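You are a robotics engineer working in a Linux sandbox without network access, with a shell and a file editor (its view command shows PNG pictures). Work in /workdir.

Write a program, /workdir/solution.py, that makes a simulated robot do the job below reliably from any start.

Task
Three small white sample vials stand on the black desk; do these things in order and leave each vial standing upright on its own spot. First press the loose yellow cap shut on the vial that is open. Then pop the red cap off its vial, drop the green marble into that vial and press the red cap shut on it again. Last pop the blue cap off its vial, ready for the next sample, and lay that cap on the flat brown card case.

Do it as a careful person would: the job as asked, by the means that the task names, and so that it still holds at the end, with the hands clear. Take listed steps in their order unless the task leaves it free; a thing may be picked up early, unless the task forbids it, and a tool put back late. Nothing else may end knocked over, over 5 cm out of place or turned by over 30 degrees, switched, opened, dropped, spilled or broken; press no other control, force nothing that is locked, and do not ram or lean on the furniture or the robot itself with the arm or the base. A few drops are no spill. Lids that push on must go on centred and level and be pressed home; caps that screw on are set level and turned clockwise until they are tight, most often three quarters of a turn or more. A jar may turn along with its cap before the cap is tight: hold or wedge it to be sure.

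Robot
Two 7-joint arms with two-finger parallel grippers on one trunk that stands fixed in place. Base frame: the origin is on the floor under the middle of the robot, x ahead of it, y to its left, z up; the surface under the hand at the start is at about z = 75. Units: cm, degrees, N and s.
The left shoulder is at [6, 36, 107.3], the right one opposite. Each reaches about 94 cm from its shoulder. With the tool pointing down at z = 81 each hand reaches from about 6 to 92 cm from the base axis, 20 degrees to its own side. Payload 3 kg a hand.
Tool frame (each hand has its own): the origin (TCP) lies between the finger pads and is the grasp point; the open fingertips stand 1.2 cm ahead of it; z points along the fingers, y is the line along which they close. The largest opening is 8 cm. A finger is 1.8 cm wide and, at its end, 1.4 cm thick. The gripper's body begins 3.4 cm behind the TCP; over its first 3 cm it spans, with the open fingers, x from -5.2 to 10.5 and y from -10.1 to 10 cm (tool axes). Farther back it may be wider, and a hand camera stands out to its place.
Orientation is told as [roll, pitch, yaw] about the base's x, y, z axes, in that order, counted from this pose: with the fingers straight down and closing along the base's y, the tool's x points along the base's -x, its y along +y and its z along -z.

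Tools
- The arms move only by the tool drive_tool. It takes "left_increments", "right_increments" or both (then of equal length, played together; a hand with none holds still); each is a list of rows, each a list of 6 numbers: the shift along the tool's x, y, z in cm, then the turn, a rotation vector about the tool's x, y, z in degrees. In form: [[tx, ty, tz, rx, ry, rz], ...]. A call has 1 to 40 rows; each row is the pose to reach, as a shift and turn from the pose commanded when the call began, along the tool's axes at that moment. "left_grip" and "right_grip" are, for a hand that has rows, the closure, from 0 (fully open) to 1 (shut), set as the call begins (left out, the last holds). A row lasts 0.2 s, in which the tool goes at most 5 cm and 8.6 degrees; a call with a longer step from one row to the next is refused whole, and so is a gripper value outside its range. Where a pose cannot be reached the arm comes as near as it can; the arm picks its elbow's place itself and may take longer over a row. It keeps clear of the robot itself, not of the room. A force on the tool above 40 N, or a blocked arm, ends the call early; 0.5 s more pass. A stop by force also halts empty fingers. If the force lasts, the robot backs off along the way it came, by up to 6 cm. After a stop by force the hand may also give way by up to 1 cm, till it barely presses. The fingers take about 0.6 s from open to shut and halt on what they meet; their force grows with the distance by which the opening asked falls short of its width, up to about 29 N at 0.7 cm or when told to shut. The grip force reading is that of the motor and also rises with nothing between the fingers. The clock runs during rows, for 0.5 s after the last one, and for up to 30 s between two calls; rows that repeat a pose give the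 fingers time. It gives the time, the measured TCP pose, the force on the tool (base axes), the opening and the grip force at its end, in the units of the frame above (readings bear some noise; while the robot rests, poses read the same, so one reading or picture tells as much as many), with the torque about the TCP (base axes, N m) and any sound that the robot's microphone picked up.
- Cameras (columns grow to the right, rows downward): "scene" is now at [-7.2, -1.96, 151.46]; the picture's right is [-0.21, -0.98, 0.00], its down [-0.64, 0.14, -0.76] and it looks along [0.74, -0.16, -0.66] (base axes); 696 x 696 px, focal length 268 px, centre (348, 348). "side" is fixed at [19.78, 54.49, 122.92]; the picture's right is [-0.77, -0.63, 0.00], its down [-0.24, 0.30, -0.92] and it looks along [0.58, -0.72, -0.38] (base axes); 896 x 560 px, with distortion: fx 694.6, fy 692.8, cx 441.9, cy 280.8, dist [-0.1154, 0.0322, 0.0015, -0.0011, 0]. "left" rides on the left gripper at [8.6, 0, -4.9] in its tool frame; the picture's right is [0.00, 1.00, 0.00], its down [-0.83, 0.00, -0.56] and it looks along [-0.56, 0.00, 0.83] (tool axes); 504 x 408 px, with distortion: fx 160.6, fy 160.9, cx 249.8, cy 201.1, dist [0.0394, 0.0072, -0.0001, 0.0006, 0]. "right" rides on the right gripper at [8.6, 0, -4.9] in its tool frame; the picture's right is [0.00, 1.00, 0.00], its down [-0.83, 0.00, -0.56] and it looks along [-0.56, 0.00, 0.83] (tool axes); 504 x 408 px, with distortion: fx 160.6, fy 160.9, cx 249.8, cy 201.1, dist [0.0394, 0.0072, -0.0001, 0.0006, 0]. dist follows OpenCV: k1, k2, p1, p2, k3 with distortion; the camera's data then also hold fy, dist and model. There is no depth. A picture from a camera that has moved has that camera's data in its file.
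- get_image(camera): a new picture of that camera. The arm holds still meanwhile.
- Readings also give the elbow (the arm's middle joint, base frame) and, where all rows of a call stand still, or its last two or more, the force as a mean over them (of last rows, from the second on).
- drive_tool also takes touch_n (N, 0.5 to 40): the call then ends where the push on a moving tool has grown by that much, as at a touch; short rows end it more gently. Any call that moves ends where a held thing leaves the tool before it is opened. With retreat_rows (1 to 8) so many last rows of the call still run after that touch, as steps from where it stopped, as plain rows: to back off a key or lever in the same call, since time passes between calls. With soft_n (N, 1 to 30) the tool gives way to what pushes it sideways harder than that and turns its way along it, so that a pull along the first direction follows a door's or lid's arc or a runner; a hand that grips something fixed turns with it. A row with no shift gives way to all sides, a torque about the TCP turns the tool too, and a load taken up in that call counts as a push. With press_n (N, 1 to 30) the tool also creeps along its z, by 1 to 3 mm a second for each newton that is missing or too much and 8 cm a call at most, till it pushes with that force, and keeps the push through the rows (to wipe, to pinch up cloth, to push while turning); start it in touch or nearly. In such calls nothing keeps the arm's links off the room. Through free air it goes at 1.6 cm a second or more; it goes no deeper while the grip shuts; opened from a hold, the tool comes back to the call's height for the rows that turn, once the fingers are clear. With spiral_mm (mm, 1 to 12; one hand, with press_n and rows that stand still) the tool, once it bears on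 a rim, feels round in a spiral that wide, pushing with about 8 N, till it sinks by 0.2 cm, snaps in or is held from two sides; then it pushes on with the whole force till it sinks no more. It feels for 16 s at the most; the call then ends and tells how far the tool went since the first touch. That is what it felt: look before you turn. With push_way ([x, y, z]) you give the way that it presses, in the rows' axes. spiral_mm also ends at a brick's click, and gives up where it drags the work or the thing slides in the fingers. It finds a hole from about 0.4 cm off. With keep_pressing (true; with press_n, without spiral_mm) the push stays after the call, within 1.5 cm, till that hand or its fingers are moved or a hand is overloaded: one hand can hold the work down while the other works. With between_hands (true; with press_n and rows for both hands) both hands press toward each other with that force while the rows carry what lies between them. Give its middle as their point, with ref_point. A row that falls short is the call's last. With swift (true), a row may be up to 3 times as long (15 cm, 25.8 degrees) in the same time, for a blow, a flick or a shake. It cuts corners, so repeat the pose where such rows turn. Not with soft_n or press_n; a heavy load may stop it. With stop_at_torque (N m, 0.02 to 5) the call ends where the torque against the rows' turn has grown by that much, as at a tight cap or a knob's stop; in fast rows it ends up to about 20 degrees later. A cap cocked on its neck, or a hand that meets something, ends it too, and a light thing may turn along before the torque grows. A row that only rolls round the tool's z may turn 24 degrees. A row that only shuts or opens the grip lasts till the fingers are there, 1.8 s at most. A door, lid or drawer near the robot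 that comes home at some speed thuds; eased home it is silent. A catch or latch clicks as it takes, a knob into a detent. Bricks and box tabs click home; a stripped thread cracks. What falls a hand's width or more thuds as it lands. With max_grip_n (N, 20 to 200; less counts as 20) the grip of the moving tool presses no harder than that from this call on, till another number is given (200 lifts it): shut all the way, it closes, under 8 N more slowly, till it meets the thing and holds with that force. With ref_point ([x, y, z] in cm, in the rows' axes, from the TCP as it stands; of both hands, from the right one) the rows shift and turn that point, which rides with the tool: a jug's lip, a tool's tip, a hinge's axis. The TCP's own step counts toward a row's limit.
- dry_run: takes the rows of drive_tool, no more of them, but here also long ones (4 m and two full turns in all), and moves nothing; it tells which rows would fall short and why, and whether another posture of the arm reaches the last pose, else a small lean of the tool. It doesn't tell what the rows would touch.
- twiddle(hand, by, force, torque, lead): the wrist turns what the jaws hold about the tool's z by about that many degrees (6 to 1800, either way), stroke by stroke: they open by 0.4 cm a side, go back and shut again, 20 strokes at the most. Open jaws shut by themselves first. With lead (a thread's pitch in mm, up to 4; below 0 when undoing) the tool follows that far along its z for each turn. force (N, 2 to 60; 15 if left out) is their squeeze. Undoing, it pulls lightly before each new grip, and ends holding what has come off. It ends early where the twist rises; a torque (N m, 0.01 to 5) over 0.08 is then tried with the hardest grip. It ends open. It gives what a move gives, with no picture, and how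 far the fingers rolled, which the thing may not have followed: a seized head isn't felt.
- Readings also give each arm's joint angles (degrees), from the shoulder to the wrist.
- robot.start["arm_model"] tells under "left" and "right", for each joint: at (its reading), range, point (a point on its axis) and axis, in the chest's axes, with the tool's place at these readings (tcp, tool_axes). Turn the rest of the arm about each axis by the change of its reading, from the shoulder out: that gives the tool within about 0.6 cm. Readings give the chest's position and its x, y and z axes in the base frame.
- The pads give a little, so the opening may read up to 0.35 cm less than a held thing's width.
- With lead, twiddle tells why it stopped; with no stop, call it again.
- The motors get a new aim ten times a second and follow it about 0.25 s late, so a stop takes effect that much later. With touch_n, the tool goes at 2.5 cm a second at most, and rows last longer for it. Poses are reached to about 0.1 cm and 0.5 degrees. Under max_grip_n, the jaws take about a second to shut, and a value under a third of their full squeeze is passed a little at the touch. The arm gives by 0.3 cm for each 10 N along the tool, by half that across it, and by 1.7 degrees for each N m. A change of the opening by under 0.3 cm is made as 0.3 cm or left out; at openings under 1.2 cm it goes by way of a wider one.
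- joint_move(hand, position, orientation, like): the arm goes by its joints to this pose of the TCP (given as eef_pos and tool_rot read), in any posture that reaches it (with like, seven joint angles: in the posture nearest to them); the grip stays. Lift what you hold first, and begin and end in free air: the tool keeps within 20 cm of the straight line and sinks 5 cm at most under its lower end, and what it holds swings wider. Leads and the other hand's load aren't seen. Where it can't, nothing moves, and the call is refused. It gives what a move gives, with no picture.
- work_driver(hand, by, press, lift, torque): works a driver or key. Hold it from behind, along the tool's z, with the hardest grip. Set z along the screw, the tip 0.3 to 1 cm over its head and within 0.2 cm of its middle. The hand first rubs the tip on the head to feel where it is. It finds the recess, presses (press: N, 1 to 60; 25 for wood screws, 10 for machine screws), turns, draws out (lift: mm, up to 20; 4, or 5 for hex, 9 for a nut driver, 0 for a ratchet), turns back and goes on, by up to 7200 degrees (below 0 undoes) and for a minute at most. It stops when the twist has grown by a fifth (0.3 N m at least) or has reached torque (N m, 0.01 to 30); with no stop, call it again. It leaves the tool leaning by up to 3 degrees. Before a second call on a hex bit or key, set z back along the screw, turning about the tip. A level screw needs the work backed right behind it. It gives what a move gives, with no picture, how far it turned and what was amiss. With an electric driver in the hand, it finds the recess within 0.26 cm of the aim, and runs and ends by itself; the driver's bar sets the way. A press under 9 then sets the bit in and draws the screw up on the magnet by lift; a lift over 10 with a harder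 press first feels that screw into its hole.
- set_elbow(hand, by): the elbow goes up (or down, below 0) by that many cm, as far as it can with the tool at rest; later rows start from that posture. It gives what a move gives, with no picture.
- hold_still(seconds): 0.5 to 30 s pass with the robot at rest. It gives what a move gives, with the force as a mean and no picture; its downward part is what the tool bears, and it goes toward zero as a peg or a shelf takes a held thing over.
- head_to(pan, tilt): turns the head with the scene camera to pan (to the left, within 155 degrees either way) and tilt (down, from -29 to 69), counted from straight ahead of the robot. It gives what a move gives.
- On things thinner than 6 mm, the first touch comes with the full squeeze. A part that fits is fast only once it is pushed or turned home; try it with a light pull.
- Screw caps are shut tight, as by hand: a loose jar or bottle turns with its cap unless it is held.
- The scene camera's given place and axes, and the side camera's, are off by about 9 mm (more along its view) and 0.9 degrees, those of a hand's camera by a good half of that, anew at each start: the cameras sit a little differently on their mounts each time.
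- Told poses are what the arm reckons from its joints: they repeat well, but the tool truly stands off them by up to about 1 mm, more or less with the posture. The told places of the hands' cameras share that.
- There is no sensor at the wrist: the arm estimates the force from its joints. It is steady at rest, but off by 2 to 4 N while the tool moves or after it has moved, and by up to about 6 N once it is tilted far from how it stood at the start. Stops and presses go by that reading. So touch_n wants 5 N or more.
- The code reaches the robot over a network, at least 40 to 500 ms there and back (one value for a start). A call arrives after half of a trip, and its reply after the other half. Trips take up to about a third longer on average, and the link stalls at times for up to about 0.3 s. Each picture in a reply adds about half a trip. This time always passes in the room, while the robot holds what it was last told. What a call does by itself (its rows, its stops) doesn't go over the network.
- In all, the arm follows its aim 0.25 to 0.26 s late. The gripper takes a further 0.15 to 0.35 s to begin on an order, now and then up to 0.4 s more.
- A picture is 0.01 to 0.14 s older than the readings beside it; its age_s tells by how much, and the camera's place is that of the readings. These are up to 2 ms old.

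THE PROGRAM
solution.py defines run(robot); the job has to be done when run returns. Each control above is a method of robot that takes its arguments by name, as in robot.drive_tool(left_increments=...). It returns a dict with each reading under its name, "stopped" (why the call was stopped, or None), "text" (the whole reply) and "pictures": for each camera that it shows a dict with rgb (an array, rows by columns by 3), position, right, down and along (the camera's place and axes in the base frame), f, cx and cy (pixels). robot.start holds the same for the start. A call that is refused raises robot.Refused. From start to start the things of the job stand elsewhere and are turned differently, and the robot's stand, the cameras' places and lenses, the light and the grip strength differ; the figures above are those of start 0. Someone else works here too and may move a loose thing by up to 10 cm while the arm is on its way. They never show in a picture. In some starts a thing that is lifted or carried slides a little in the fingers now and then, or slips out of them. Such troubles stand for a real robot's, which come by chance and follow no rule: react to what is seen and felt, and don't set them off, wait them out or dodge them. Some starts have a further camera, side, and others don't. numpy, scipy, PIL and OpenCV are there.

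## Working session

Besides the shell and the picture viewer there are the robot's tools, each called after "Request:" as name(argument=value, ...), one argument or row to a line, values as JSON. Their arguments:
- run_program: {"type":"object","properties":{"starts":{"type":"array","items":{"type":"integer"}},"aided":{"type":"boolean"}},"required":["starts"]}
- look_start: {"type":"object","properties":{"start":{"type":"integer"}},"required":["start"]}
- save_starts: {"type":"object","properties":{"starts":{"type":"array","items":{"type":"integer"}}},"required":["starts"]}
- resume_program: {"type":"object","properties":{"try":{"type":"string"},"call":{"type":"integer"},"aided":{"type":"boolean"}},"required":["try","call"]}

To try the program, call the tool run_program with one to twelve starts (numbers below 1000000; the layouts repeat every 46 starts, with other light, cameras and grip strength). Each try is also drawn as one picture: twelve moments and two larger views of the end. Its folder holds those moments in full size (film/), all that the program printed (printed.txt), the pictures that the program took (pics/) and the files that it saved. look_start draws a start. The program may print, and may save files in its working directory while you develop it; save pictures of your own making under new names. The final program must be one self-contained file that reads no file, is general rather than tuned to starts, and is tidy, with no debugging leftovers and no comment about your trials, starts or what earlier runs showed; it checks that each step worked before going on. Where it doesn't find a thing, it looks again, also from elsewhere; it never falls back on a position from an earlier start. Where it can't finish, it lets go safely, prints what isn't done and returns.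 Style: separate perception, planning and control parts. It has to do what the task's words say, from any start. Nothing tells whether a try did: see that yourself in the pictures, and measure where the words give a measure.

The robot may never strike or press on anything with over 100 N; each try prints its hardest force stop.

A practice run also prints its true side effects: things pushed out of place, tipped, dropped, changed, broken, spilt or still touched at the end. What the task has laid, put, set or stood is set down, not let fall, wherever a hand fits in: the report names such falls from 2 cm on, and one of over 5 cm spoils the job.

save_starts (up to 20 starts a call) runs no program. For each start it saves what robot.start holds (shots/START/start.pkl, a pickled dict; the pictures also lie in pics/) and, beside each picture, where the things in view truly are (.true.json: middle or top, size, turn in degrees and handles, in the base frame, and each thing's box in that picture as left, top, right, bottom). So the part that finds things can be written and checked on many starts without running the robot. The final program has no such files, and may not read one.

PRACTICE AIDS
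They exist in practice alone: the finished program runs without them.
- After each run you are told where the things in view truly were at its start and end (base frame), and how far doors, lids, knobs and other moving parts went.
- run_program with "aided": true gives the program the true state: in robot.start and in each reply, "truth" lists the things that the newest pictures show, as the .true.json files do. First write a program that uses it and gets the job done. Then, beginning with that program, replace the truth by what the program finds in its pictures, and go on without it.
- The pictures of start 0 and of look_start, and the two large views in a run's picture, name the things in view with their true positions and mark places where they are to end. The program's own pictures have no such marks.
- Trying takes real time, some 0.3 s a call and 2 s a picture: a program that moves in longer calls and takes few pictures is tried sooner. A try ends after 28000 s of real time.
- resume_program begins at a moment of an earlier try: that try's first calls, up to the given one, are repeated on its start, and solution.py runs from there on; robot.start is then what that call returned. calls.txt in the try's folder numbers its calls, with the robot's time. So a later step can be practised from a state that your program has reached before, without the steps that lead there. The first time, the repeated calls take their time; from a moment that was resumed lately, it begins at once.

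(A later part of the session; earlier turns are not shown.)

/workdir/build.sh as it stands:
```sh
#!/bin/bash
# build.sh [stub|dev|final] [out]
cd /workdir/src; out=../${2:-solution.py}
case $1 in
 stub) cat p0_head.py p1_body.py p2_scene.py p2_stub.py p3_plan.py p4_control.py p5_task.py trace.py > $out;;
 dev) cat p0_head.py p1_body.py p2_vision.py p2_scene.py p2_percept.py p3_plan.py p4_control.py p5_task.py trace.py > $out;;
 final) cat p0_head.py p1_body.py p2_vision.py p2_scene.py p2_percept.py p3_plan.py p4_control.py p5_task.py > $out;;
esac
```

```bash
cd /workdir && cat src/p5_task.py
```

```text
# ======================================================================================
# The job
# ======================================================================================

Step = namedtuple("Step", "words needs done action")


class Job:
    """The steps of the job, each checked and, after a setback, tried afresh."""

    ATTEMPTS = 6
    HIGH_LOOKS = [(110, 0, 33), (180, -15, 33), (260, 0, 33), (0, 30, 37)]    # swing, lean and height of each
    TALL_LOOKS = [(0, 15, 42), (90, 15, 42)]
    CLOSE_LOOKS = [(0, 30, 19), (180, 15, 19)]

    def __init__(self, robot):
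        self.arms = {hand: Arm(robot.start, hand) for hand in HANDS}
        self.driver = Driver(robot, self.arms)
        self.eyes, self.first_pictures = Eyes(), robot.start["pictures"]
        self.scene, self.loads = self.eyes.scene, self.eyes.scene.loads
        self.planner = Planner(self.arms, self.scene, self.driver.postures)
        self.ways_out = {}     # for each hand in a tight place, in the order they went in, the poses to leave by
        self.inspected = False

    # ---- getting about ----

    def go(self, stance):
        hand = stance.hand
        self.back_out(hand)
        stances = self.loads[hand] and self.planner.ferry(self.driver.aims[hand], stance, self.driver.width(hand))
        if stances:
            self.driver.glide(stances)
        else:
            self.driver.travel(stance, self.planner.route(stance, self.driver.width(hand)))

    def parked(self, hand):
        return np.linalg.norm(self.planner.parking(hand).pose.position - self.driver.aims[hand].position) < 2

    def park(self, hand):
        if not self.parked(hand):
            self.go(self.planner.parking(hand))

    def back_out(self, hand):
        """Leave a tight place the way the hand came."""
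        if hand in self.ways_out:
            self.driver.move(hand, *reversed(self.ways_out.pop(hand)))

    # ---- looking ----

    def look(self, hand):
        """Update the scene from the hand's camera; tells what was seen."""
        picture = self.driver.photograph(hand)
        return self.eyes.digest(hand, self.driver.pose(hand), picture)

    def look_from(self, hand, target, view):
        """Look at a point of the desk from a view, if the hand can get there; tells what was seen."""
        try:
            stance = self.planner.viewpoint(hand, np.append(target[:2], self.scene.desk), *view)
            self.park(other(hand))
            self.go(stance)
        except Setback as setback:
            print(f"A view is left out: {setback}.")
            return set()
        return self.look(hand)

    def overlook(self):
        """Look over the desk from high up, with both hands and from all round."""
        for hand, view in itertools.product(HANDS, self.HIGH_LOOKS):
            self.driver.grip(hand, FULL_OPENING)
            self.look_from(hand, self.scene.middle(), view)
        self.eyes.map_card()

    def survey(self):
        """Find the things, gauge the cameras and map what stands in the arms' way."""
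        self.eyes.glance(self.first_pictures)
        self.overlook()
        self.eyes.map_tall_things()
        for view in self.TALL_LOOKS * bool(len(self.scene.tall)):
            target = self.scene.tall.mean(axis=0)
            self.look_from(min(HANDS, key=lambda hand: np.linalg.norm(self.arms[hand].shoulder - target)), target, view)
        self.eyes.map_tall_things()
        self.scene.homes = dict(self.scene.places)

    def find(self, name):
        """Make sure of a thing's place, looking from close by and then from all round if it has gone."""
        for hand, view in itertools.product(sorted(HANDS, key=self.parked), self.CLOSE_LOOKS):
            if name not in self.scene.places and name != "card":
                self.look_from(hand, self.scene.last_places.get(name, self.scene.middle()), view)
        if name not in self.scene.places:
            self.eyes.album.clear()
            self.overlook()
        if name not in self.scene.places:
            raise Setback(f"the {name} is nowhere to be seen")

    def drift(self, hand, name, planned):
        """Look at a thing and tell how far it is from where it was planned for, which must be little."""
        if name not in self.look(hand):
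            self.scene.forget(name)
            raise Setback(f"the {name} is not where it was")
        shift = self.scene.places[name] - planned
        if np.linalg.norm(shift) > 0.8:
            raise Setback(f"the {name} has moved")
        return shift

    # ---- handling ----

    def approach(self, grip, name, standoffs):
        """Bring the open fingers round a thing by way of the standoffs, looking at it before each stage."""
        hand, planned = grip.hand, self.scene.places[name]
        self.driver.grip(hand, opening_for(name))
        self.go(self.planner.nearby(grip, standoffs[0]))
        for standoff in standoffs[1:] + [0.0, 0.0]:
            self.ways_out.setdefault(hand, []).append(self.driver.aims[hand])
            self.driver.ease(hand, shifted(grip.pose, self.drift(hand, name, planned) + standoff))

    def holds(self, hand, name):
        return abs(self.driver.width(hand) + 0.15 - 2 * shape_of(name).radius) < 0.2

    def clasp(self, hand, name):
        self.driver.grip(hand, 0.0)
        if not self.holds(hand, name):
            self.scene.forget(name)
            raise Setback(f"the fingers have no good hold of the {name}")

    def take_up(self, hand, name, pose):
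        """Note that the thing that was gripped at this pose now rides with the hand."""
        centre = (self.scene.places[name] - pose.position) @ pose.rotation
        self.loads[hand] = Load(name, centre * [1, 0, 1], level_lean(lean_of(pose.rotation), self.scene.yaws.get(name)))
        self.scene.forget(name)
        self.ways_out[hand] = [shifted(pose, LIFT * UP)]

    def load_place(self, hand):
        return self.driver.aims[hand].position + self.driver.aims[hand].rotation @ self.loads[hand].centre

    def let_go(self, hand):
        """Open the fingers and leave; tells what the hand's camera sees then."""
        name = self.loads[hand].name
        self.scene.last_places[name] = self.load_place(hand)
        self.driver.grip(hand, opening_for(name))
        self.loads[hand] = None
        self.back_out(hand)
        return self.look(hand)

    def pick(self, name, goals, level=False):
        """Lift a thing with the hand that suits it and the goals; tells which hand."""
        grip, axis = self.planner.pick(name, goals, level), self.scene.yaws.get(name)
        self.park(other(grip.hand))
        self.approach(grip, name, list(np.outer(DESCENT[:-1], UP)))
        if not same_axis(axis, self.scene.yaws.get(name)):
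            raise Setback(f"the {name} does not lie as it seemed to")
        self.clasp(grip.hand, name)
        self.take_up(grip.hand, name, self.driver.pose(grip.hand))
        self.back_out(grip.hand)
        return grip.hand

    def carry(self, hand, target, plan, gap):
        """Bring the load down to a gap over the goal that plan chooses on the target thing, or till it touches."""
        planned = self.scene.places.get(target)
        stance, goal = plan()
        rotation = stance.pose.rotation
        above, peek = delivery_detours(rotation)
        self.go(self.planner.nearby(stance, peek))
        if target:
            goal = goal + self.drift(hand, target, planned)
        down = resting_pose(self.loads[hand], goal, rotation)
        self.ways_out[hand] = [shifted(down, peek), shifted(down, above)]
        self.driver.move(hand, shifted(down, above), step=0.8)
        self.driver.sounds.clear()
        self.driver.ease(hand, shifted(down, 0.8 * UP))
        self.look(hand)
        self.driver.ease(hand, shifted(resting_pose(self.loads[hand], goal, rotation), gap * UP), may_touch=True)
        if not self.holds(hand, self.loads[hand].name):
            raise Setback(f"the {self.loads[hand].name} has slipped")

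    def carry_to_vial(self, name, vial, gap):
        """Pick up a thing and hold it at a gap over the mouth of a vial; tells with which hand."""
        level = name != "marble"
        hand = self.pick(name, [self.scene.top(vial)], level)
        self.carry(hand, vial, lambda: self.planner.put(
            hand, self.loads[hand], self.scene.top(vial)[None], np.zeros(1), level), gap)
        return hand

    def set_down(self, hand, on_card=False):
        """Lay the load on the card case, or on a free spot of the desk nearby."""
        spots = self.planner.card_spots() if on_card else self.planner.free_spots(self.driver.aims[hand].position)
        self.carry(hand, "card" if on_card else None, lambda: self.planner.put(hand, self.loads[hand], *spots), 0.05)
        if self.driver.touch_down(hand) > 0.7 * CARD_SIZE[2] and on_card:
            self.scene.forget("card")
        self.let_go(hand)

    def lay_flat(self, name):
        """Lay a cap down that stands on its edge."""
        self.set_down(self.pick(name, self.planner.free_spots(self.scene.places[name])[0][:3]))

    # ---- the steps ----

    def close_vial(self, colour):
        cap = f"{colour} cap"
        if cap in self.scene.yaws:
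            return self.lay_flat(cap)
        hand = self.carry_to_vial(cap, f"{colour} vial", 0.4)
        if not self.driver.press_until_snap(hand):
            raise Setback(f"the {cap} did not snap shut")
        self.scene.seat_cap(colour)
        self.let_go(hand)

    def open_vial(self, colour, onto_card=False):
        vial, cap = f"{colour} vial", f"{colour} cap"
        hold, pull = self.planner.pop(colour)
        retreat = -BACK_OFF * ahead_of(hold.pose.rotation)
        self.park(hold.hand)
        self.approach(pull, cap, list(np.outer(DESCENT[:-1], UP)))
        self.approach(hold, cap, [retreat + HOVER * UP, retreat])
        self.clasp(hold.hand, vial)
        self.clasp(pull.hand, cap)
        gripped = self.driver.pose(pull.hand)
        if not self.driver.pull_until_pop(hold.hand, pull.hand):
            raise Setback(f"the {cap} did not come off")
        self.scene.shut.remove(colour)
        self.take_up(pull.hand, cap, gripped)
        self.driver.grip(hold.hand, opening_for(vial))
        self.back_out(hold.hand)
        self.park(hold.hand)
        self.back_out(pull.hand)
        self.set_down(pull.hand, onto_card and self.reaches_card(pull.hand))

    def reaches_card(self, hand):
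        try:
            return "card" in self.scene.places and self.planner.put(hand, self.loads[hand], *self.planner.card_spots())
        except Setback:
            return False

    def drop_marble(self):
        self.let_go(self.carry_to_vial("marble", "red vial", 0.1))

    def lay_on_card(self, name):
        if name in self.scene.yaws:
            return self.lay_flat(name)
        spots, penalties = self.planner.card_spots()
        nearest = [min(spots, key=lambda spot: np.linalg.norm(spot - arm.shoulder)) for arm in self.arms.values()]
        self.set_down(self.pick(name, [spots[penalties.argmin()]] + nearest), on_card=True)

    def inspect(self):
        """See that each vial's cap or mouth shows where the top of that vial was at first."""
        unseen = {f"{colour} cap" if colour in self.scene.shut else f"{colour} vial" for colour in COLOURS}
        for hand, view in itertools.product(sorted(HANDS, key=self.parked), self.HIGH_LOOKS[::-1]):
            if unseen:
                unseen -= self.look_from(hand, self.scene.middle(), view)
        for name in unseen:
            raise Setback(f"the {name} is not to be seen at the height of a standing vial")
        for vial in (f"{colour} vial" for colour in COLOURS):
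            shift = np.linalg.norm(self.scene.places[vial] - self.scene.homes.get(vial, self.scene.places[vial]))
            if shift > shape_of(vial).radius:
                print(f"The {vial} stands {shift:.1f} cm from where it was at first.")
        self.inspected = True

    def steps(self):
        scene = self.scene
        return [
            Step("find the things on the desk", [], lambda: bool(scene.homes), self.survey),
            Step("press the yellow cap shut", ["yellow cap", "yellow vial"],
                 lambda: "yellow" in scene.shut, lambda: self.close_vial("yellow")),
            Step("pop the red cap off", ["marble", "red cap"],
                 lambda: "red" not in scene.shut, lambda: self.open_vial("red")),
            Step("drop the marble into the red cap's vial", ["red vial", "red cap", "marble"],
                 lambda: scene.in_vial("marble", "red vial"), self.drop_marble),
            Step("press the red cap shut", ["red cap", "red vial"],
                 lambda: "red" in scene.shut, lambda: self.close_vial("red")),
            Step("pop the blue cap off", ["blue cap"],
                 lambda: "blue" not in scene.shut, lambda: self.open_vial("blue", onto_card=True)),
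            Step("lay the blue cap on the card case", ["card", "blue cap"],
                 lambda: scene.on_card("blue cap"), lambda: self.lay_on_card("blue cap")),
            Step("see that the vials stand upright", [], lambda: self.inspected, self.inspect),
            Step("take the hands clear", [], lambda: all(map(self.parked, HANDS)), self.park_both),
        ]

    def park_both(self):
        for hand in HANDS:
            self.park(hand)

    # ---- setbacks ----

    def recover(self):
        """After a setback: let go of what is not carried, leave the tight places and put down what is."""
        for hand in reversed(list(self.ways_out)):
            self.free_fingers(hand)
            self.back_out(hand)
        for hand in HANDS:
            self.free_fingers(hand)
            if self.loads[hand]:
                self.park(other(hand))
                self.set_down(hand)
            elif not self.parked(hand):
                self.look(hand)

    def free_fingers(self, hand):
        if self.loads[hand] and self.driver.width(hand) < 0.5:
            self.scene.last_places[self.loads[hand].name] = self.load_place(hand)
            self.loads[hand] = None
        if not self.loads[hand] and self.driver.width(hand) < 3.4:
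            self.driver.grip(hand, opening_for("vial"))

    @staticmethod
    def attempt(action):
        """Run an action; a setback is reported, not raised."""
        try:
            action()
            return True
        except Setback as setback:
            print(f"Setback: {setback}.")
            return False

    def perform(self, step):
        if self.ways_out or any(self.loads.values()):
            self.recover()
        for name in step.needs:
            self.find(name)
        if not step.done():
            step.action()

    def achieve(self, step):
        for _ in range(self.ATTEMPTS):
            if not step.done() and not self.attempt(lambda: self.perform(step)):
                self.planner.shunned += self.driver.aims.values()
                any(self.attempt(self.recover) for _ in range(3))
        return step.done()

    def run(self):
        steps = self.steps()
        for index, step in enumerate(steps):
            if not self.achieve(step):
                self.attempt(self.park_both)
                print("Not done: " + "; ".join(left.words for left in steps[index:-1]) + ".")
                return
        print("The job is done.")


def run(robot):
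    Job(robot).run()
```

```bash
cd /workdir && ./build.sh dev && cat src/p0_head.py src/p4_control.py
```

```text
"""Sample vials: shut the yellow cap, put the marble under the red one, lay the blue one on the card case.

The file has five parts: the robot's body (kinematics and shape), perception, planning, control
and the job itself. Units are cm, degrees and N; places are in the base frame unless said otherwise.
"""
import itertools
from collections import namedtuple

import cv2
import numpy as np
from scipy.ndimage import binary_dilation, label, map_coordinates
from scipy.optimize import least_squares
from scipy.spatial import ConvexHull
from scipy.spatial.distance import cdist
from scipy.spatial.transform import Rotation
from scipy.special import softmax

HANDS = ("left", "right")
COLOURS = ("yellow", "red", "blue")
UP = np.array([0.0, 0.0, 1.0])
LEVEL = np.array([1.0, 1.0, 0.0])

Shape = namedtuple("Shape", "radius height")
SHAPES = {"vial": Shape(1.2, 4.0), "cap": Shape(1.3, 0.9), "marble": Shape(0.8, 1.6)}
CARD_SIZE = np.array([6.5, 9.0, 1.2])
DESK_HEIGHT = 75.0
WORKING_REACH = 65.0    # how far ahead of the robot the search for the things begins


class Setback(Exception):
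    """A step did not go as planned; it may work when tried afresh."""


def combinations(*values):
    """One array for each list of values; together they run through all combinations."""
    return [grid.ravel() for grid in np.meshgrid(*values, indexing="ij")]


def shape_of(name):
    return SHAPES[name.split()[-1]]




# ======================================================================================
# Control
# ======================================================================================

class Driver:
    """Moves the arms, and keeps the latest readings and the pose that each hand was last told."""

    HOP = np.array([25.0, 25.0, 30.0, 30.0, 45.0, 45.0, 60.0])   # the most that each joint turns in one call
    MOST_ROWS = 40
    GUARD = 12.0        # a push of so many N ends a careful move
    MOST_FORCE = 31.0   # a cap is not pressed or pulled on from here

    def __init__(self, robot, arms):
        self.robot, self.arms, self.readings = robot, arms, robot.start
        self.postures, self.aims, self.sounds = {}, {}, []
        self.note(robot.start, {hand: self.pose(hand) for hand in HANDS})

    def note(self, readings, aims):
        self.readings = readings
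        self.sounds += [line for line in readings["text"].splitlines() if line.startswith("heard")]
        self.postures.update({hand: np.array(readings[f"{hand}_joint angles"]) for hand in HANDS})
        self.aims.update({hand: self.pose(hand) for hand in aims} if readings["stopped"] else aims)
        if readings["stopped"]:
            raise Setback(f"a move was cut short ({readings['stopped']})")

    def pose(self, hand):
        rotation = Rotation.from_euler("xyz", self.readings[f"{hand}_tool_rot"], degrees=True).as_matrix()
        return Pose(np.array(self.readings[f"{hand}_eef_pos"]), rotation @ TOOL_DOWN)

    def lag(self, hand):
        """The way from where the hand is to where it was told to be."""
        return self.aims[hand].position - self.pose(hand).position

    def width(self, hand):
        return self.readings[f"{hand}_width"]

    def lifting_force(self, hand):
        return self.readings[f"{hand}_ft_force"][2]

    def heard(self, sound):
        return any(sound in line for line in self.sounds)

    def order(self, control, aims, **arguments):
        try:
            readings = control(**arguments)
        except self.robot.Refused as refusal:
            raise Setback(f"a move was refused ({refusal})") from refusal
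        self.note(readings, aims)

    def photograph(self, hand):
        self.order(self.robot.get_image, {}, camera=hand)
        return self.readings["pictures"][hand]

    def drive(self, paths, **options):
        """Take one or both hands through their lists of closely spaced poses."""
        for hand, path in paths.items():
            start = self.aims[hand]
            options[f"{hand}_increments"] = [
                np.concatenate([(pose.position - start.position) @ start.rotation,
                                Rotation.from_matrix(start.rotation.T @ pose.rotation).as_rotvec(degrees=True)]).tolist()
                for pose in path]
        self.order(self.robot.drive_tool, {hand: path[-1] for hand, path in paths.items()}, **options)

    def grip(self, hand, opening):
        if abs(opening - self.width(hand)) > 0.25:
            self.drive({hand: [self.aims[hand]] * 2}, **{f"{hand}_grip": 1 - opening / FULL_OPENING})

    def move(self, hand, *corners, step=1.5, **options):
        """Go in straight lines through the poses."""
        ends = zip([self.aims[hand], *corners], corners)
        path = [pose for start, end in ends for pose in between(start, end, step, 4.0)]
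        for first in range(0, len(path), self.MOST_ROWS):
            self.drive({hand: path[first:first + self.MOST_ROWS]}, **options)

    def ease(self, hand, goal, may_touch=False):
        """Go straight to a pose, slowly and ready to stop at a touch."""
        try:
            if np.linalg.norm(goal.position - self.aims[hand].position) > 0.05:
                self.move(hand, goal, step=0.45, touch_n=self.GUARD)
        except Setback:
            if not may_touch:
                raise
        if np.linalg.norm(self.lag(hand)) > 0.4 + 0.4 * may_touch or "leant on" in self.readings["text"]:
            raise Setback(f"the {hand} arm is hindered")

    def travel(self, goal, postures):
        """Go through free air to a stance, in hops short enough to stay on the planned way."""
        hand, hops = goal.hand, []
        for start, end in zip([self.postures[hand]] + postures, postures):
            count = int(np.ceil((np.abs(end - start) / self.HOP).max() - 0.05))
            hops += list(np.linspace(start, end, count + 1)[1:])
        stops = [(self.arms[hand].pose(joints), joints) for joints in hops[:-1]] + [(goal.pose, goal.joints)]
        for pose, joints in stops:
            self.hop(Stance(hand, pose, joints))

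    def hop(self, stance):
        angles = Rotation.from_matrix(stance.pose.rotation @ TOOL_DOWN).as_euler("xyz", degrees=True)
        self.order(self.robot.joint_move, {stance.hand: stance.pose}, hand=stance.hand,
                   position=stance.pose.position.tolist(), orientation=angles.tolist(), like=stance.joints.tolist())

    def glide(self, stances):
        """Go slowly through closely spaced stances, putting the elbow right whenever it has wandered."""
        hand = stances[0].hand
        for indices in np.array_split(np.arange(len(stances)), len(stances) // 16 + 1):
            self.drive({hand: [stances[index].pose for index in indices]})
            if np.abs(self.postures[hand] - stances[indices[-1]].joints).max() > 8:
                self.hop(stances[indices[-1]])

    def touch_down(self, hand):
        """Lower the hand until something stops it, and let it rest there; tells how far it sank."""
        start = self.aims[hand]
        for depth in np.arange(0.35, 2.5, 0.35):
            self.move(hand, shifted(start, -depth * UP))
            if self.lag(hand)[2] < -0.2:
                sunk = start.position[2] - self.pose(hand).position[2]
                self.move(hand, shifted(start, (0.08 - sunk) * UP))
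                return sunk
        raise Setback(f"there is nothing under the {hand} hand")

    def strain(self, steps, sound, play):
        """Shift hands up or down step by step, each on its line, until the sound is heard; then let the force off.

        It ends unheard at the greatest force, or when a hand has gone further than the play. Tells if it was heard.
        """
        starts = {hand: self.aims[hand] for hand in steps}
        idle = {hand: self.lifting_force(hand) for hand in steps}
        for _ in range(24):
            gone = {hand: self.pose(hand).position - starts[hand].position for hand in steps}
            if self.heard(sound) or any(abs(self.lifting_force(hand) - idle[hand]) > self.MOST_FORCE
                                        or abs(gone[hand][2]) > play for hand in steps):
                break
            self.drive({hand: [shifted(self.aims[hand], step * UP - 0.6 * gone[hand] * LEVEL)]
                        for hand, step in steps.items()})
        self.drive({hand: [shifted(start, (self.pose(hand).position - start.position) * UP)] * 2
                    for hand, start in starts.items()})
        return self.heard(sound)

    def press_until_snap(self, hand):
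        return self.strain({hand: -0.2}, "snap", play=1.2)

    def pull_until_pop(self, holder, puller):
        """Draw the cap up while the holder keeps the vial down on the desk."""
        self.sounds.clear()
        return self.strain({holder: -0.16, puller: 0.16}, "pop", play=1.0)
```

```bash
cd /workdir && cat src/p3_plan.py
```

```text
# ======================================================================================
# Planning
# ======================================================================================

Stance = namedtuple("Stance", "hand pose joints")

FINGER_ROOM = 2.0     # by how much the open fingers are wider than what they take
TIP_GAP = 0.12        # between the fingertips and what a thing stands on
HOVER = 6.5           # height over a grip from which the hand comes down
DESCENT = (HOVER, 2.0, 0.0)    # the heights over a grip from which the hand looks at the thing
LIFT = 2.5            # height over its seat at which a load is carried off and brought in
PEEK = 3.5            # how far a load stands back from its goal so that the camera sees both
BACK_OFF = 5.0        # distance from which the hand that holds a vial slides in


def opening_for(name):
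    return 2 * shape_of(name).radius + FINGER_ROOM


def level_lean(lean, axis):
    """The lean at which a thing lies level that was gripped at this lean, lying flat or (with an axis) on its edge."""
    return lean if axis is None else lean - 90 * np.sign(lean - 10)


def same_axis(first, second):
    """Whether two findings of a thing both have it flat, or both on its edge and turned alike."""
    return first is second or None not in (first, second) and abs((first - second + 90) % 180 - 90) < 15


def pinch(foot, facing, lean, outreach=0.0):
    """Poses that take a thing with the lowest part of the pads, just over the point that it stands on."""
    angle = np.radians(np.abs(lean))
    reach = 0.7 * np.sign(lean) * np.maximum(1.2 * np.sin(angle) - 0.9 * np.cos(angle), 0) + outreach
    rise = tip_drop(lean) + TIP_GAP
    return Pose(foot - heading(facing) * reach[:, None] + UP * rise[:, None], attitude(facing, lean))


def resting_pose(load, foot, rotation):
    """The tool pose(s) at which the load, or else the fingers, just touch down with the load over the foot point."""
    shape, lean, offset = shape_of(load.name), lean_of(rotation), rotation @ load.centre
    tilt = np.radians(np.abs(lean - load.lean)) * (load.name != "marble")
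    rise = np.maximum(shape.height / 2 * np.cos(tilt) + shape.radius * np.sin(tilt) - offset[..., 2], tip_drop(lean))
    return Pose(foot - offset * LEVEL + np.multiply.outer(rise, UP), rotation)


def delivery_detours(rotation):
    """Shifts from where a load touches down: to right above it, and to where it stands back from there."""
    return [UP * LIFT, UP * LIFT - PEEK * ahead_of(rotation)]


def carrying_path(load, start, end, facings, cruise, upright):
    """Poses that lift the load's underside to a height, take it across and lower it, and how far each has turned.

    The hand turns from the one facing to the other while it crosses; it may come upright for that.
    """
    first, last = (pose.position + pose.rotation @ load.centre for pose in (start, end))
    leans, cruise = [lean_of(pose.rotation) for pose in (start, end)], cruise + shape_of(load.name).height / 2
    crossing = max(np.linalg.norm((last - first) * LEVEL) / 0.8, np.ptp(facings) / 2.5, np.ptp(leans) / 2.5, 1)
    knots = np.cumsum([0, abs(cruise - first[2]) + 0.01, crossing + 30 * upright, abs(cruise - last[2]) + 0.01])
    steps = np.linspace(0, knots[-1], int(knots[-1]) + 2)[1:]
    part = np.interp(steps, knots, [0, 0, 1, 1])
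    centres = first + np.outer(part, last - first)
    centres[:, 2] = np.interp(steps, knots, [first[2], cruise, cruise, last[2]])
    turned, lean = part, np.interp(part, [0, 1], leans)
    if upright:
        turned, lean = np.interp(part, [0.15, 0.85], [0, 1]), np.interp(part, [0, 0.3, 0.7, 1], np.insert(leans, 1, [0, 0]))
    rotations = attitude(np.interp(turned, [0, 1], facings), lean)
    return Pose(centres - rotations @ load.centre, rotations), turned


def balls(centres, radius, comfort):
    """Obstacles as rows of centre, radius and the gap that is comfortable."""
    return np.column_stack([centres, np.broadcast_to(radius, len(centres)), np.full(len(centres), comfort)])


def cylinder_balls(centre, shape):
    core = min(shape.radius, shape.height / 2)
    axis = centre + np.outer(np.linspace(-1, 1, 4) * (shape.height / 2 - core), UP)
    rim = centre + UP * (shape.height / 2 - 0.2) + heading(np.arange(0, 360, 45)) * (shape.radius - 0.2)
    return np.vstack([balls(axis, core, 2.0), balls(rim, 0.3, 2.0)])


def card_points(centre, yaw, inset, spacing):
    """A grid of points over the card case, at the height of the given centre."""
    ticks = [np.linspace(-half, half, 2 * int(np.ceil(half / spacing)) + 1) for half in CARD_SIZE[:2] / 2 - inset]
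    across, lengthwise = combinations(*ticks)
    return centre + np.outer(across, heading(yaw)) + np.outer(lengthwise, heading(yaw + 90))


def card_balls(centre, yaw):
    return balls(card_points(centre - 0.4 * UP, yaw, 0.6, 1.0), 1.0, 1.0)


def outside(hull, points):
    """How far the points lie outside a hull on the floor plan."""
    return (points[..., :2] @ hull.equations[:, :2].T + hull.equations[:, 2]).max(axis=-1)


def unease(gap, comfort):
    """Cost of passing something at a gap: nothing from the comfortable gap on, endless at a touch."""
    return np.where(gap > 0.2, 2 * np.maximum(comfort / np.maximum(gap, 0.2) - 1, 0) ** 2, np.inf)


def tilt_cost(tilt):
    return np.where(np.abs(tilt) < 32, (tilt / 16) ** 2, np.inf)


class Planner:
    """Chooses hands, attitudes and routes that keep clear of the desk, the things and the other arm."""

    SWINGS = np.concatenate([np.arange(-12.0, 13.0, 3.0), np.arange(18.0, 343.0, 12.0)])
    GRIP_LEANS = np.array([-24.0, -12.0, 0.0, 12.0, 24.0, 33.0, 39.0, 42.0, 44.0, 46.0, 48.5, 51.0])
    HOLD_LEANS = np.array([52.0, 58.0])
    PULL_LEANS = np.array([58.0, 64.0, 70.0])
    HOLD_OFFSET = (0.6, 2.7)    # the TCP stands this far behind a held vial's axis and over the desk
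    SWIVELS = (0.0, -30.0, 30.0)
    CRUISE_HEIGHTS = (2.5, 4.5, 6.5, 8.0, 10.0, 13.0)
    TURNING_COST = 0.025        # for each degree that a joint turns while the hand carries something
    PALM_CORNERS = box_corners(PALM)

    def __init__(self, arms, scene, postures):
        self.arms, self.scene, self.postures = arms, scene, postures
        self.shunned = []    # tool poses at which something went wrong

    # ---- what is in the way ----

    def obstacles(self, *ignored):
        """The things on the desk but the ignored ones."""
        parts = [balls(self.scene.tall, self.scene.TALL_RADIUS, 3.5)]
        for name, centre in self.scene.places.items():
            if name not in ignored:
                parts.append(card_balls(centre, self.scene.yaws[name]) if name == "card"
                             else cylinder_balls(centre, shape_of(name)))
        return np.vstack(parts)

    def arm_balls(self, hand):
        arm, joints = self.arms[hand], self.postures[hand]
        pose = arm.pose(joints)
        shell = box_edges(hand_boxes(4.0), 2.5) @ pose.rotation.T + pose.position
        return np.vstack([balls(shell, 0.5, 2.0), balls(arm.links(joints[None])[0], arm.LINK_RADII, 2.0)])

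    def outline(self, hand, joints):
        """Points that span the floor plan of the palm, then of the wrist, then of the rest of the arm."""
        arm = self.arms[hand]
        poses = arm.forward(joints)[0]
        rims = arm.links(joints)[:, :, None] + arm.LINK_RADII[:, None, None] * heading(np.arange(0, 360, 45))
        return (self.PALM_CORNERS @ poses.rotation.transpose(0, 2, 1) + poses.position[:, None],
                rims[:, :2].reshape(len(joints), -1, 3), rims[:, 2:].reshape(len(joints), -1, 3))

    def known_ground(self, *more):
        """The floor plan between the shoulders and the things that were seen; furniture may stand beyond it."""
        shoulders = [arm.shoulder for arm in self.arms.values()]
        return ConvexHull(np.vstack([shoulders, self.scene.ground(), self.scene.tall, *more])[:, :2])

    def risk(self, hand, joints, poses, boxes, obstacles, caution=1.0):
        """Cost of each posture from its nearness to the obstacles and to the desk."""
        arm = self.arms[hand]
        links = arm.links(joints)
        centres, radii, comfort = obstacles[:, :3], obstacles[:, 3], obstacles[:, 4] * caution
        gaps = np.min([cdist(links[:, k], centres) - radius for k, radius in enumerate(arm.LINK_RADII)], axis=0)
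        near = np.nonzero(cdist(poses.position, centres) < 20 + radii + comfort)
        local = np.einsum("nji,nj->ni", poses.rotation[near[0]], centres[near[1]] - poses.position[near[0]])
        gaps[near] = np.minimum(gaps[near], box_distance(boxes, local))
        palm_height = (poses.rotation[:, 2] @ self.PALM_CORNERS.T).min(axis=1) + poses.position[:, 2]
        wrist_height = (links[..., 2] - arm.LINK_RADII).min(axis=1)
        return (unease(gaps - radii, comfort).max(axis=1, initial=0)
                + unease(palm_height - self.scene.floor, 0.9 * caution)
                + unease(wrist_height - self.scene.floor, 1.2 * caution))

    def rate(self, hand, poses, detours, boxes, obstacles):
        """Cost and best posture for each pose; the worst of the pose and its shifts by the detours counts."""
        costs, joints = zip(*[self.rate_swivel(hand, poses, swivel, detours, boxes, obstacles)
                              for swivel in self.SWIVELS])
        costs = np.array(costs) + np.abs(self.SWIVELS)[:, None] / 20
        best = costs.argmin(axis=0), np.arange(costs.shape[1])
        costs, joints = costs[best], np.array(joints)[best]
        for pose in self.shunned:
            near = np.linalg.norm((poses.position - pose.position) * LEVEL, axis=1) < BACK_OFF + 1
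            costs += 3 * (near & (np.sum(poses.rotation * pose.rotation, axis=(1, 2)) > 2.85))
        return costs, joints

    def rate_swivel(self, hand, poses, swivel, detours, boxes, obstacles):
        arm, ground = self.arms[hand], self.known_ground()
        joints, miss = arm.solve(poses, swivel)
        costs = np.where(miss < 0.3, 0.0, np.inf)
        for detour in [0.0] + detours:
            usable = np.isfinite(costs)
            if not usable.any():
                break
            moved = Pose((poses.position + detour)[usable], poses.rotation[usable])
            posture, miss = arm.refine(moved, joints[usable], 8)
            strain = np.where(miss < 0.1, arm.strain(posture), np.inf)
            exposure = sum(0.4 * np.maximum(outside(ground, part).max(axis=1) - 4, 0)
                           for part in self.outline(hand, posture)[:2])
            costs[usable] = np.maximum(costs[usable],
                                       strain + exposure + self.risk(hand, posture, moved, boxes, obstacles))
        return costs, joints

    def blindness(self, poses, name):
        """Cost of each grip from the things that would hide the named one from the camera as the hand comes down."""
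        target, things = self.scene.places[name], self.obstacles(name, "card")
        eyes = poses.position + poses.rotation @ CAMERA_SEAT + np.multiply.outer(DESCENT, UP)[:, None]
        lines = eyes + np.multiply.outer(np.linspace(0, 0.8, 9), target - eyes)
        things = things[np.linalg.norm(things[:, :3] - target, axis=1) < 15]
        gaps = (cdist(lines.reshape(-1, 3), things[:, :3]) - things[:, 3]).min(axis=1, initial=np.inf)
        return 4 * (gaps.reshape(-1, len(poses.position)).min(axis=0) < shape_of(name).radius)

    def bearing(self, hand, point):
        """The azimuth of a point from the hand's shoulder."""
        return azimuth_of(point - self.arms[hand].shoulder)

    @staticmethod
    def stance(hand, poses, joints, index):
        return Stance(hand, Pose(poses.position[index], poses.rotation[index]), joints[index])

    @staticmethod
    def cheapest(options, purpose):
        """The plan of the cheapest of the options, which are (cost, plan)."""
        cost, plan = min(options, key=lambda option: option[0])
        if not np.isfinite(cost):
            raise Setback(f"no way to {purpose}")
        return plan

    # ---- grips ----

    def rate_contact(self, hand, poses, detours, name, foot):
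        """Cost and posture for each pose at which the fingers stand open round a thing that rests on the foot point."""
        return self.rate(hand, poses, detours, hand_boxes(opening_for(name)),
                         self.obstacles(name, *self.scene.bearers(foot)))

    def pick(self, name, goals, level):
        """The grip on a thing from which the same hand can bring it, level or not, to one of the goals."""
        foot, axis = self.scene.places[name] - UP * self.scene.rise(name), self.scene.yaws.get(name)
        outreaches = [0.0, 0.3, 0.55] if name == "marble" else [0.0]
        put_swing, put_lean = combinations(self.SWINGS, self.GRIP_LEANS)
        options = []
        for hand in HANDS:
            facings = self.bearing(hand, foot) + self.SWINGS if axis is None else [axis, axis + 180]
            facing, lean, outreach = combinations(facings, self.GRIP_LEANS, outreaches)
            grips = pinch(foot, facing, lean, outreach)
            costs, joints = self.rate_contact(hand, grips, [UP * HOVER], name, foot)
            tilt = level_lean(lean, axis)[:, None] - put_lean
            tilting = np.where(tilt == 0, 0, np.inf) if level else tilt_cost(tilt)
            onward = np.inf
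            for goal in goals:
                puts = pinch(goal, self.bearing(hand, goal) + put_swing, put_lean)
                put_costs, put_joints = self.rate_contact(hand, puts, delivery_detours(puts.rotation), name, goal)
                turning = self.TURNING_COST * cdist(joints, put_joints, "chebyshev")
                onward = np.minimum(onward, (put_costs + tilting + turning).min(axis=1))
            costs += onward + self.blindness(grips, name) + ((lean - 38) / 35) ** 2 + (outreach / 0.25) ** 2
            options.append((costs.min(), self.stance(hand, grips, joints, costs.argmin())))
        return self.cheapest(options, f"take the {name} to its place")

    def put(self, hand, load, goals, penalties, level=False):
        """The stance that brings a load down, level or not, on one of the goals (foot points), and that goal."""
        leans = [load.lean] + [lean for lean in self.GRIP_LEANS if 3 < abs(lean - load.lean) < 32 and not level]
        index, swing, lean = combinations(np.arange(len(goals)), self.SWINGS, leans)
        poses = resting_pose(load, goals[index], attitude(self.bearing(hand, goals[index]) + swing, lean))
        costs, joints = self.rate_contact(hand, poses, delivery_detours(poses.rotation), load.name, goals[0])
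        turning = self.TURNING_COST * np.abs(joints - self.postures[hand]).max(axis=1)
        costs += penalties[index] + tilt_cost(lean - load.lean) + turning
        best = costs.argmin()
        return self.cheapest([(costs[best], (self.stance(hand, poses, joints, best), goals[index[best]]))],
                             f"put the {load.name} down")

    def pop(self, colour):
        """Stances of the hand that holds a vial and of the one that pulls its cap, facing each other."""
        vial, cap = f"{colour} vial", f"{colour} cap"
        mouth, obstacles = self.scene.top(vial), self.obstacles(vial, cap)
        hold_facing, hold_lean = combinations(np.arange(-180.0, 180.0, 5.0), self.HOLD_LEANS)
        pull_facing, pull_lean = combinations(np.arange(-180.0, 180.0, 5.0), self.PULL_LEANS)
        back, height = self.HOLD_OFFSET
        holds = Pose(mouth - back * heading(hold_facing) + (height - SHAPES["vial"].height) * UP,
                     attitude(hold_facing, hold_lean))
        pulls = pinch(mouth, pull_facing, pull_lean)
        skew = np.abs((pull_facing - hold_facing[:, None]) % 360 - 180)
        crowding, gaps = np.full(skew.shape, np.inf), {}
        for i, j in zip(*np.nonzero(skew <= 40)):
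            key = (hold_lean[i], pull_lean[j], skew[i, j])
            if key not in gaps:
                gaps[key] = self.hand_gap(Pose(holds.position[i], holds.rotation[i]),
                                          Pose(pulls.position[j], pulls.rotation[j]))
            crowding[i, j] = unease(gaps[key], 2.0)
        retreat, boxes, options = -BACK_OFF * heading(hold_facing), hand_boxes(opening_for(cap)), []
        for holder, puller in (HANDS, HANDS[::-1]):
            hold_costs, hold_joints = self.rate(holder, holds, [retreat / 2, retreat, retreat + UP * HOVER],
                                                boxes, obstacles)
            pull_costs, pull_joints = self.rate(puller, pulls, [UP * HOVER], boxes, obstacles)
            costs = hold_costs[:, None] + pull_costs + crowding
            i, j = np.unravel_index(costs.argmin(), costs.shape)
            options.append((costs[i, j], (self.stance(holder, holds, hold_joints, i),
                                          self.stance(puller, pulls, pull_joints, j))))
        return self.cheapest(options, f"get both hands to the {vial}")

    @staticmethod
    def hand_gap(hold, pull):
        """The least gap between the two hands, pads left out, before and after a cap has come off."""
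        boxes = PALM + shanks(opening_for("cap"))
        shell = box_edges(boxes)
        return min(box_distance(boxes, (shell @ a.rotation.T + a.position - b.position) @ b.rotation).min()
                   for raised in (pull, shifted(pull, UP * 1.5)) for a, b in ((hold, raised), (raised, hold)))

    # ---- places to put a thing ----

    def free_spots(self, near):
        """Foot points on the desk among the things, clear of all of them, and what speaks against each."""
        others, things = self.obstacles(), ConvexHull(self.scene.ground()[:, :2])
        east, north = combinations(*[np.arange(-16.0, 16.1, 2.0)] * 2)
        spots = np.column_stack([near[0] + east, near[1] + north, np.full(len(east), self.scene.desk)])
        room = (cdist(spots[:, :2], others[:, :2]) - others[:, 3]).min(axis=1)
        penalties = unease(room - 2.0, 2.5) + unease(1.0 - outside(things, spots), 1.5) + np.hypot(east, north) / 6
        keep = np.argsort(penalties)[:16]
        return spots[keep], penalties[keep]

    def card_spots(self):
        """Foot points on the card case at which a cap lies on it, and what speaks against each."""
        top = self.scene.places["card"] + UP * CARD_SIZE[2] / 2
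        spots = np.vstack([card_points(top, self.scene.yaws["card"], SHAPES["cap"].radius + margin, spacing)
                           for margin, spacing in ((0.4, 1.6), (0.0, 4.0))])
        return spots, np.linalg.norm(spots - top, axis=1) ** 2 / 3

    # ---- free motion ----

    def nearby(self, stance, shift):
        """The stance shifted, in the same kind of posture."""
        pose = shifted(stance.pose, shift)
        joints = self.arms[stance.hand].refine(Pose(pose.position[None], pose.rotation[None]), stance.joints[None], 12)
        return Stance(stance.hand, pose, joints[0][0])

    def parking(self, hand):
        """A stance high up before the shoulder, out of the way of the work."""
        arm = self.arms[hand]
        position = arm.shoulder + [38.0, 5.0 * arm.inward, 2.0]
        joints = arm.solve(Pose(position[None], TOOL_DOWN[None]))[0][0]
        joints[6] = np.clip(self.postures[hand][6], arm.low[6] + 10, arm.high[6] - 10)
        return Stance(hand, arm.pose(joints), joints)

    def viewpoint(self, hand, target, swing, lean, height):
        """A stance from which the hand's camera sees the target. It faces about swing degrees off the arm's line."""
        offsets, backs = combinations(np.arange(-45.0, 46.0, 15.0), np.arange(0.0, 21.0, 4.0))
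        bearing = self.bearing(hand, target)
        rotations = attitude(bearing + swing + offsets, np.full(len(offsets), lean))
        sight = rotations @ SIGHT_LINE
        eyes = target + sight * (height / sight[:, 2:]) - np.outer(backs, heading(bearing))
        poses = Pose(eyes - rotations @ CAMERA_SEAT, rotations)
        costs, joints = self.rate(hand, poses, [], hand_boxes(FULL_OPENING), self.obstacles())
        costs += (offsets / 30) ** 2 + (backs / 8) ** 2
        return self.cheapest([(costs.min(), self.stance(hand, poses, joints, costs.argmin()))], "look at the desk")

    def surroundings(self, hand, opening):
        """The shape of a hand with its load, and all that it must keep off on its way."""
        load = self.scene.loads[hand]
        boxes = hand_boxes(opening) + ([box(load.centre, [0.8 * shape_of(load.name).radius] * 3)] if load else [])
        return boxes, np.vstack([self.obstacles(), self.arm_balls(other(hand))])

    def ferry(self, start, goal, opening):
        """Closely spaced stances that carry the load straight to a stance, as low as is safe; None if there are none."""
        hand, arm, here = goal.hand, self.arms[goal.hand], self.postures[goal.hand]
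        swept = arm.forward(np.linspace(here, goal.joints, 30))[0].rotation
        swept[[0, -1]] = start.rotation, goal.pose.rotation
        facings = np.unwrap(azimuth_of(ahead_of(swept)), period=360)[[0, -1]]
        most_strain = arm.strain(np.array([here, goal.joints])).max() + 2.5
        boxes, obstacles = self.surroundings(hand, opening)
        options = []
        for height, upright in itertools.product(self.CRUISE_HEIGHTS, {False, np.ptp(facings) > 90}):
            path, turned = carrying_path(self.scene.loads[hand], start, goal.pose, facings,
                                         self.scene.desk + height, upright)
            joints, miss = arm.refine(path, here + np.outer(turned, goal.joints - here), 16)
            smooth = miss.max() < 0.1 and np.abs(np.diff(np.vstack([here, joints]), axis=0)).max() < 12
            strain = arm.strain(joints)
            cost = np.sum(self.risk(hand, joints, path, boxes, obstacles) + strain
                          + 0.1 * (path.position[:, 2] - self.scene.desk))
            if smooth and strain.max() < most_strain and np.isfinite(cost):
                options.append((cost, [self.stance(hand, path, joints, index) for index in range(len(joints))]))
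        return self.cheapest(options, "carry it") if options else None

    def route(self, goal, opening):
        """Postures to pass on the way to a stance, with the joints turning evenly from one to the next.

        The arm keeps off the obstacles, and within the floor plan that its two end postures span.
        """
        hand, arm, here = goal.hand, self.arms[goal.hand], self.postures[goal.hand]
        boxes, obstacles = self.surroundings(hand, opening)
        ground = self.known_ground(*np.concatenate(self.outline(hand, np.array([here, goal.joints])), axis=1))

        def leg_cost(start, end):
            count = int(np.ceil(np.abs(end - start).max() / 3))
            if count == 0:
                return 0.0
            joints = start + np.outer(np.arange(0.5, count) / count, end - start)
            beyond = np.maximum(outside(ground, np.concatenate(self.outline(hand, joints), axis=1)).max(axis=1), 0)
            risk = self.risk(hand, joints, arm.forward(joints)[0], boxes, obstacles, caution=1.6)
            return np.sum(0.3 + risk + 2 * beyond ** 2)

        def lifts(stance):
            homeward = -heading(self.bearing(hand, stance.pose.position))
            raised = [self.nearby(stance, UP * up + homeward * back).joints
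                      for up, back in ((4, 0), (4, 7), (10, 4), (18, 8), (20, 18), (28, 12))]
            return [(joints, leg_cost(stance.joints, joints)) for joints in [stance.joints] + raised]

        pairs = itertools.product(lifts(Stance(hand, arm.pose(here), here)), lifts(goal))
        return self.cheapest([(first + leg_cost(leave, arrive) + last, [leave, arrive, goal.joints])
                              for (leave, first), (arrive, last) in pairs], f"move the {hand} hand")
```

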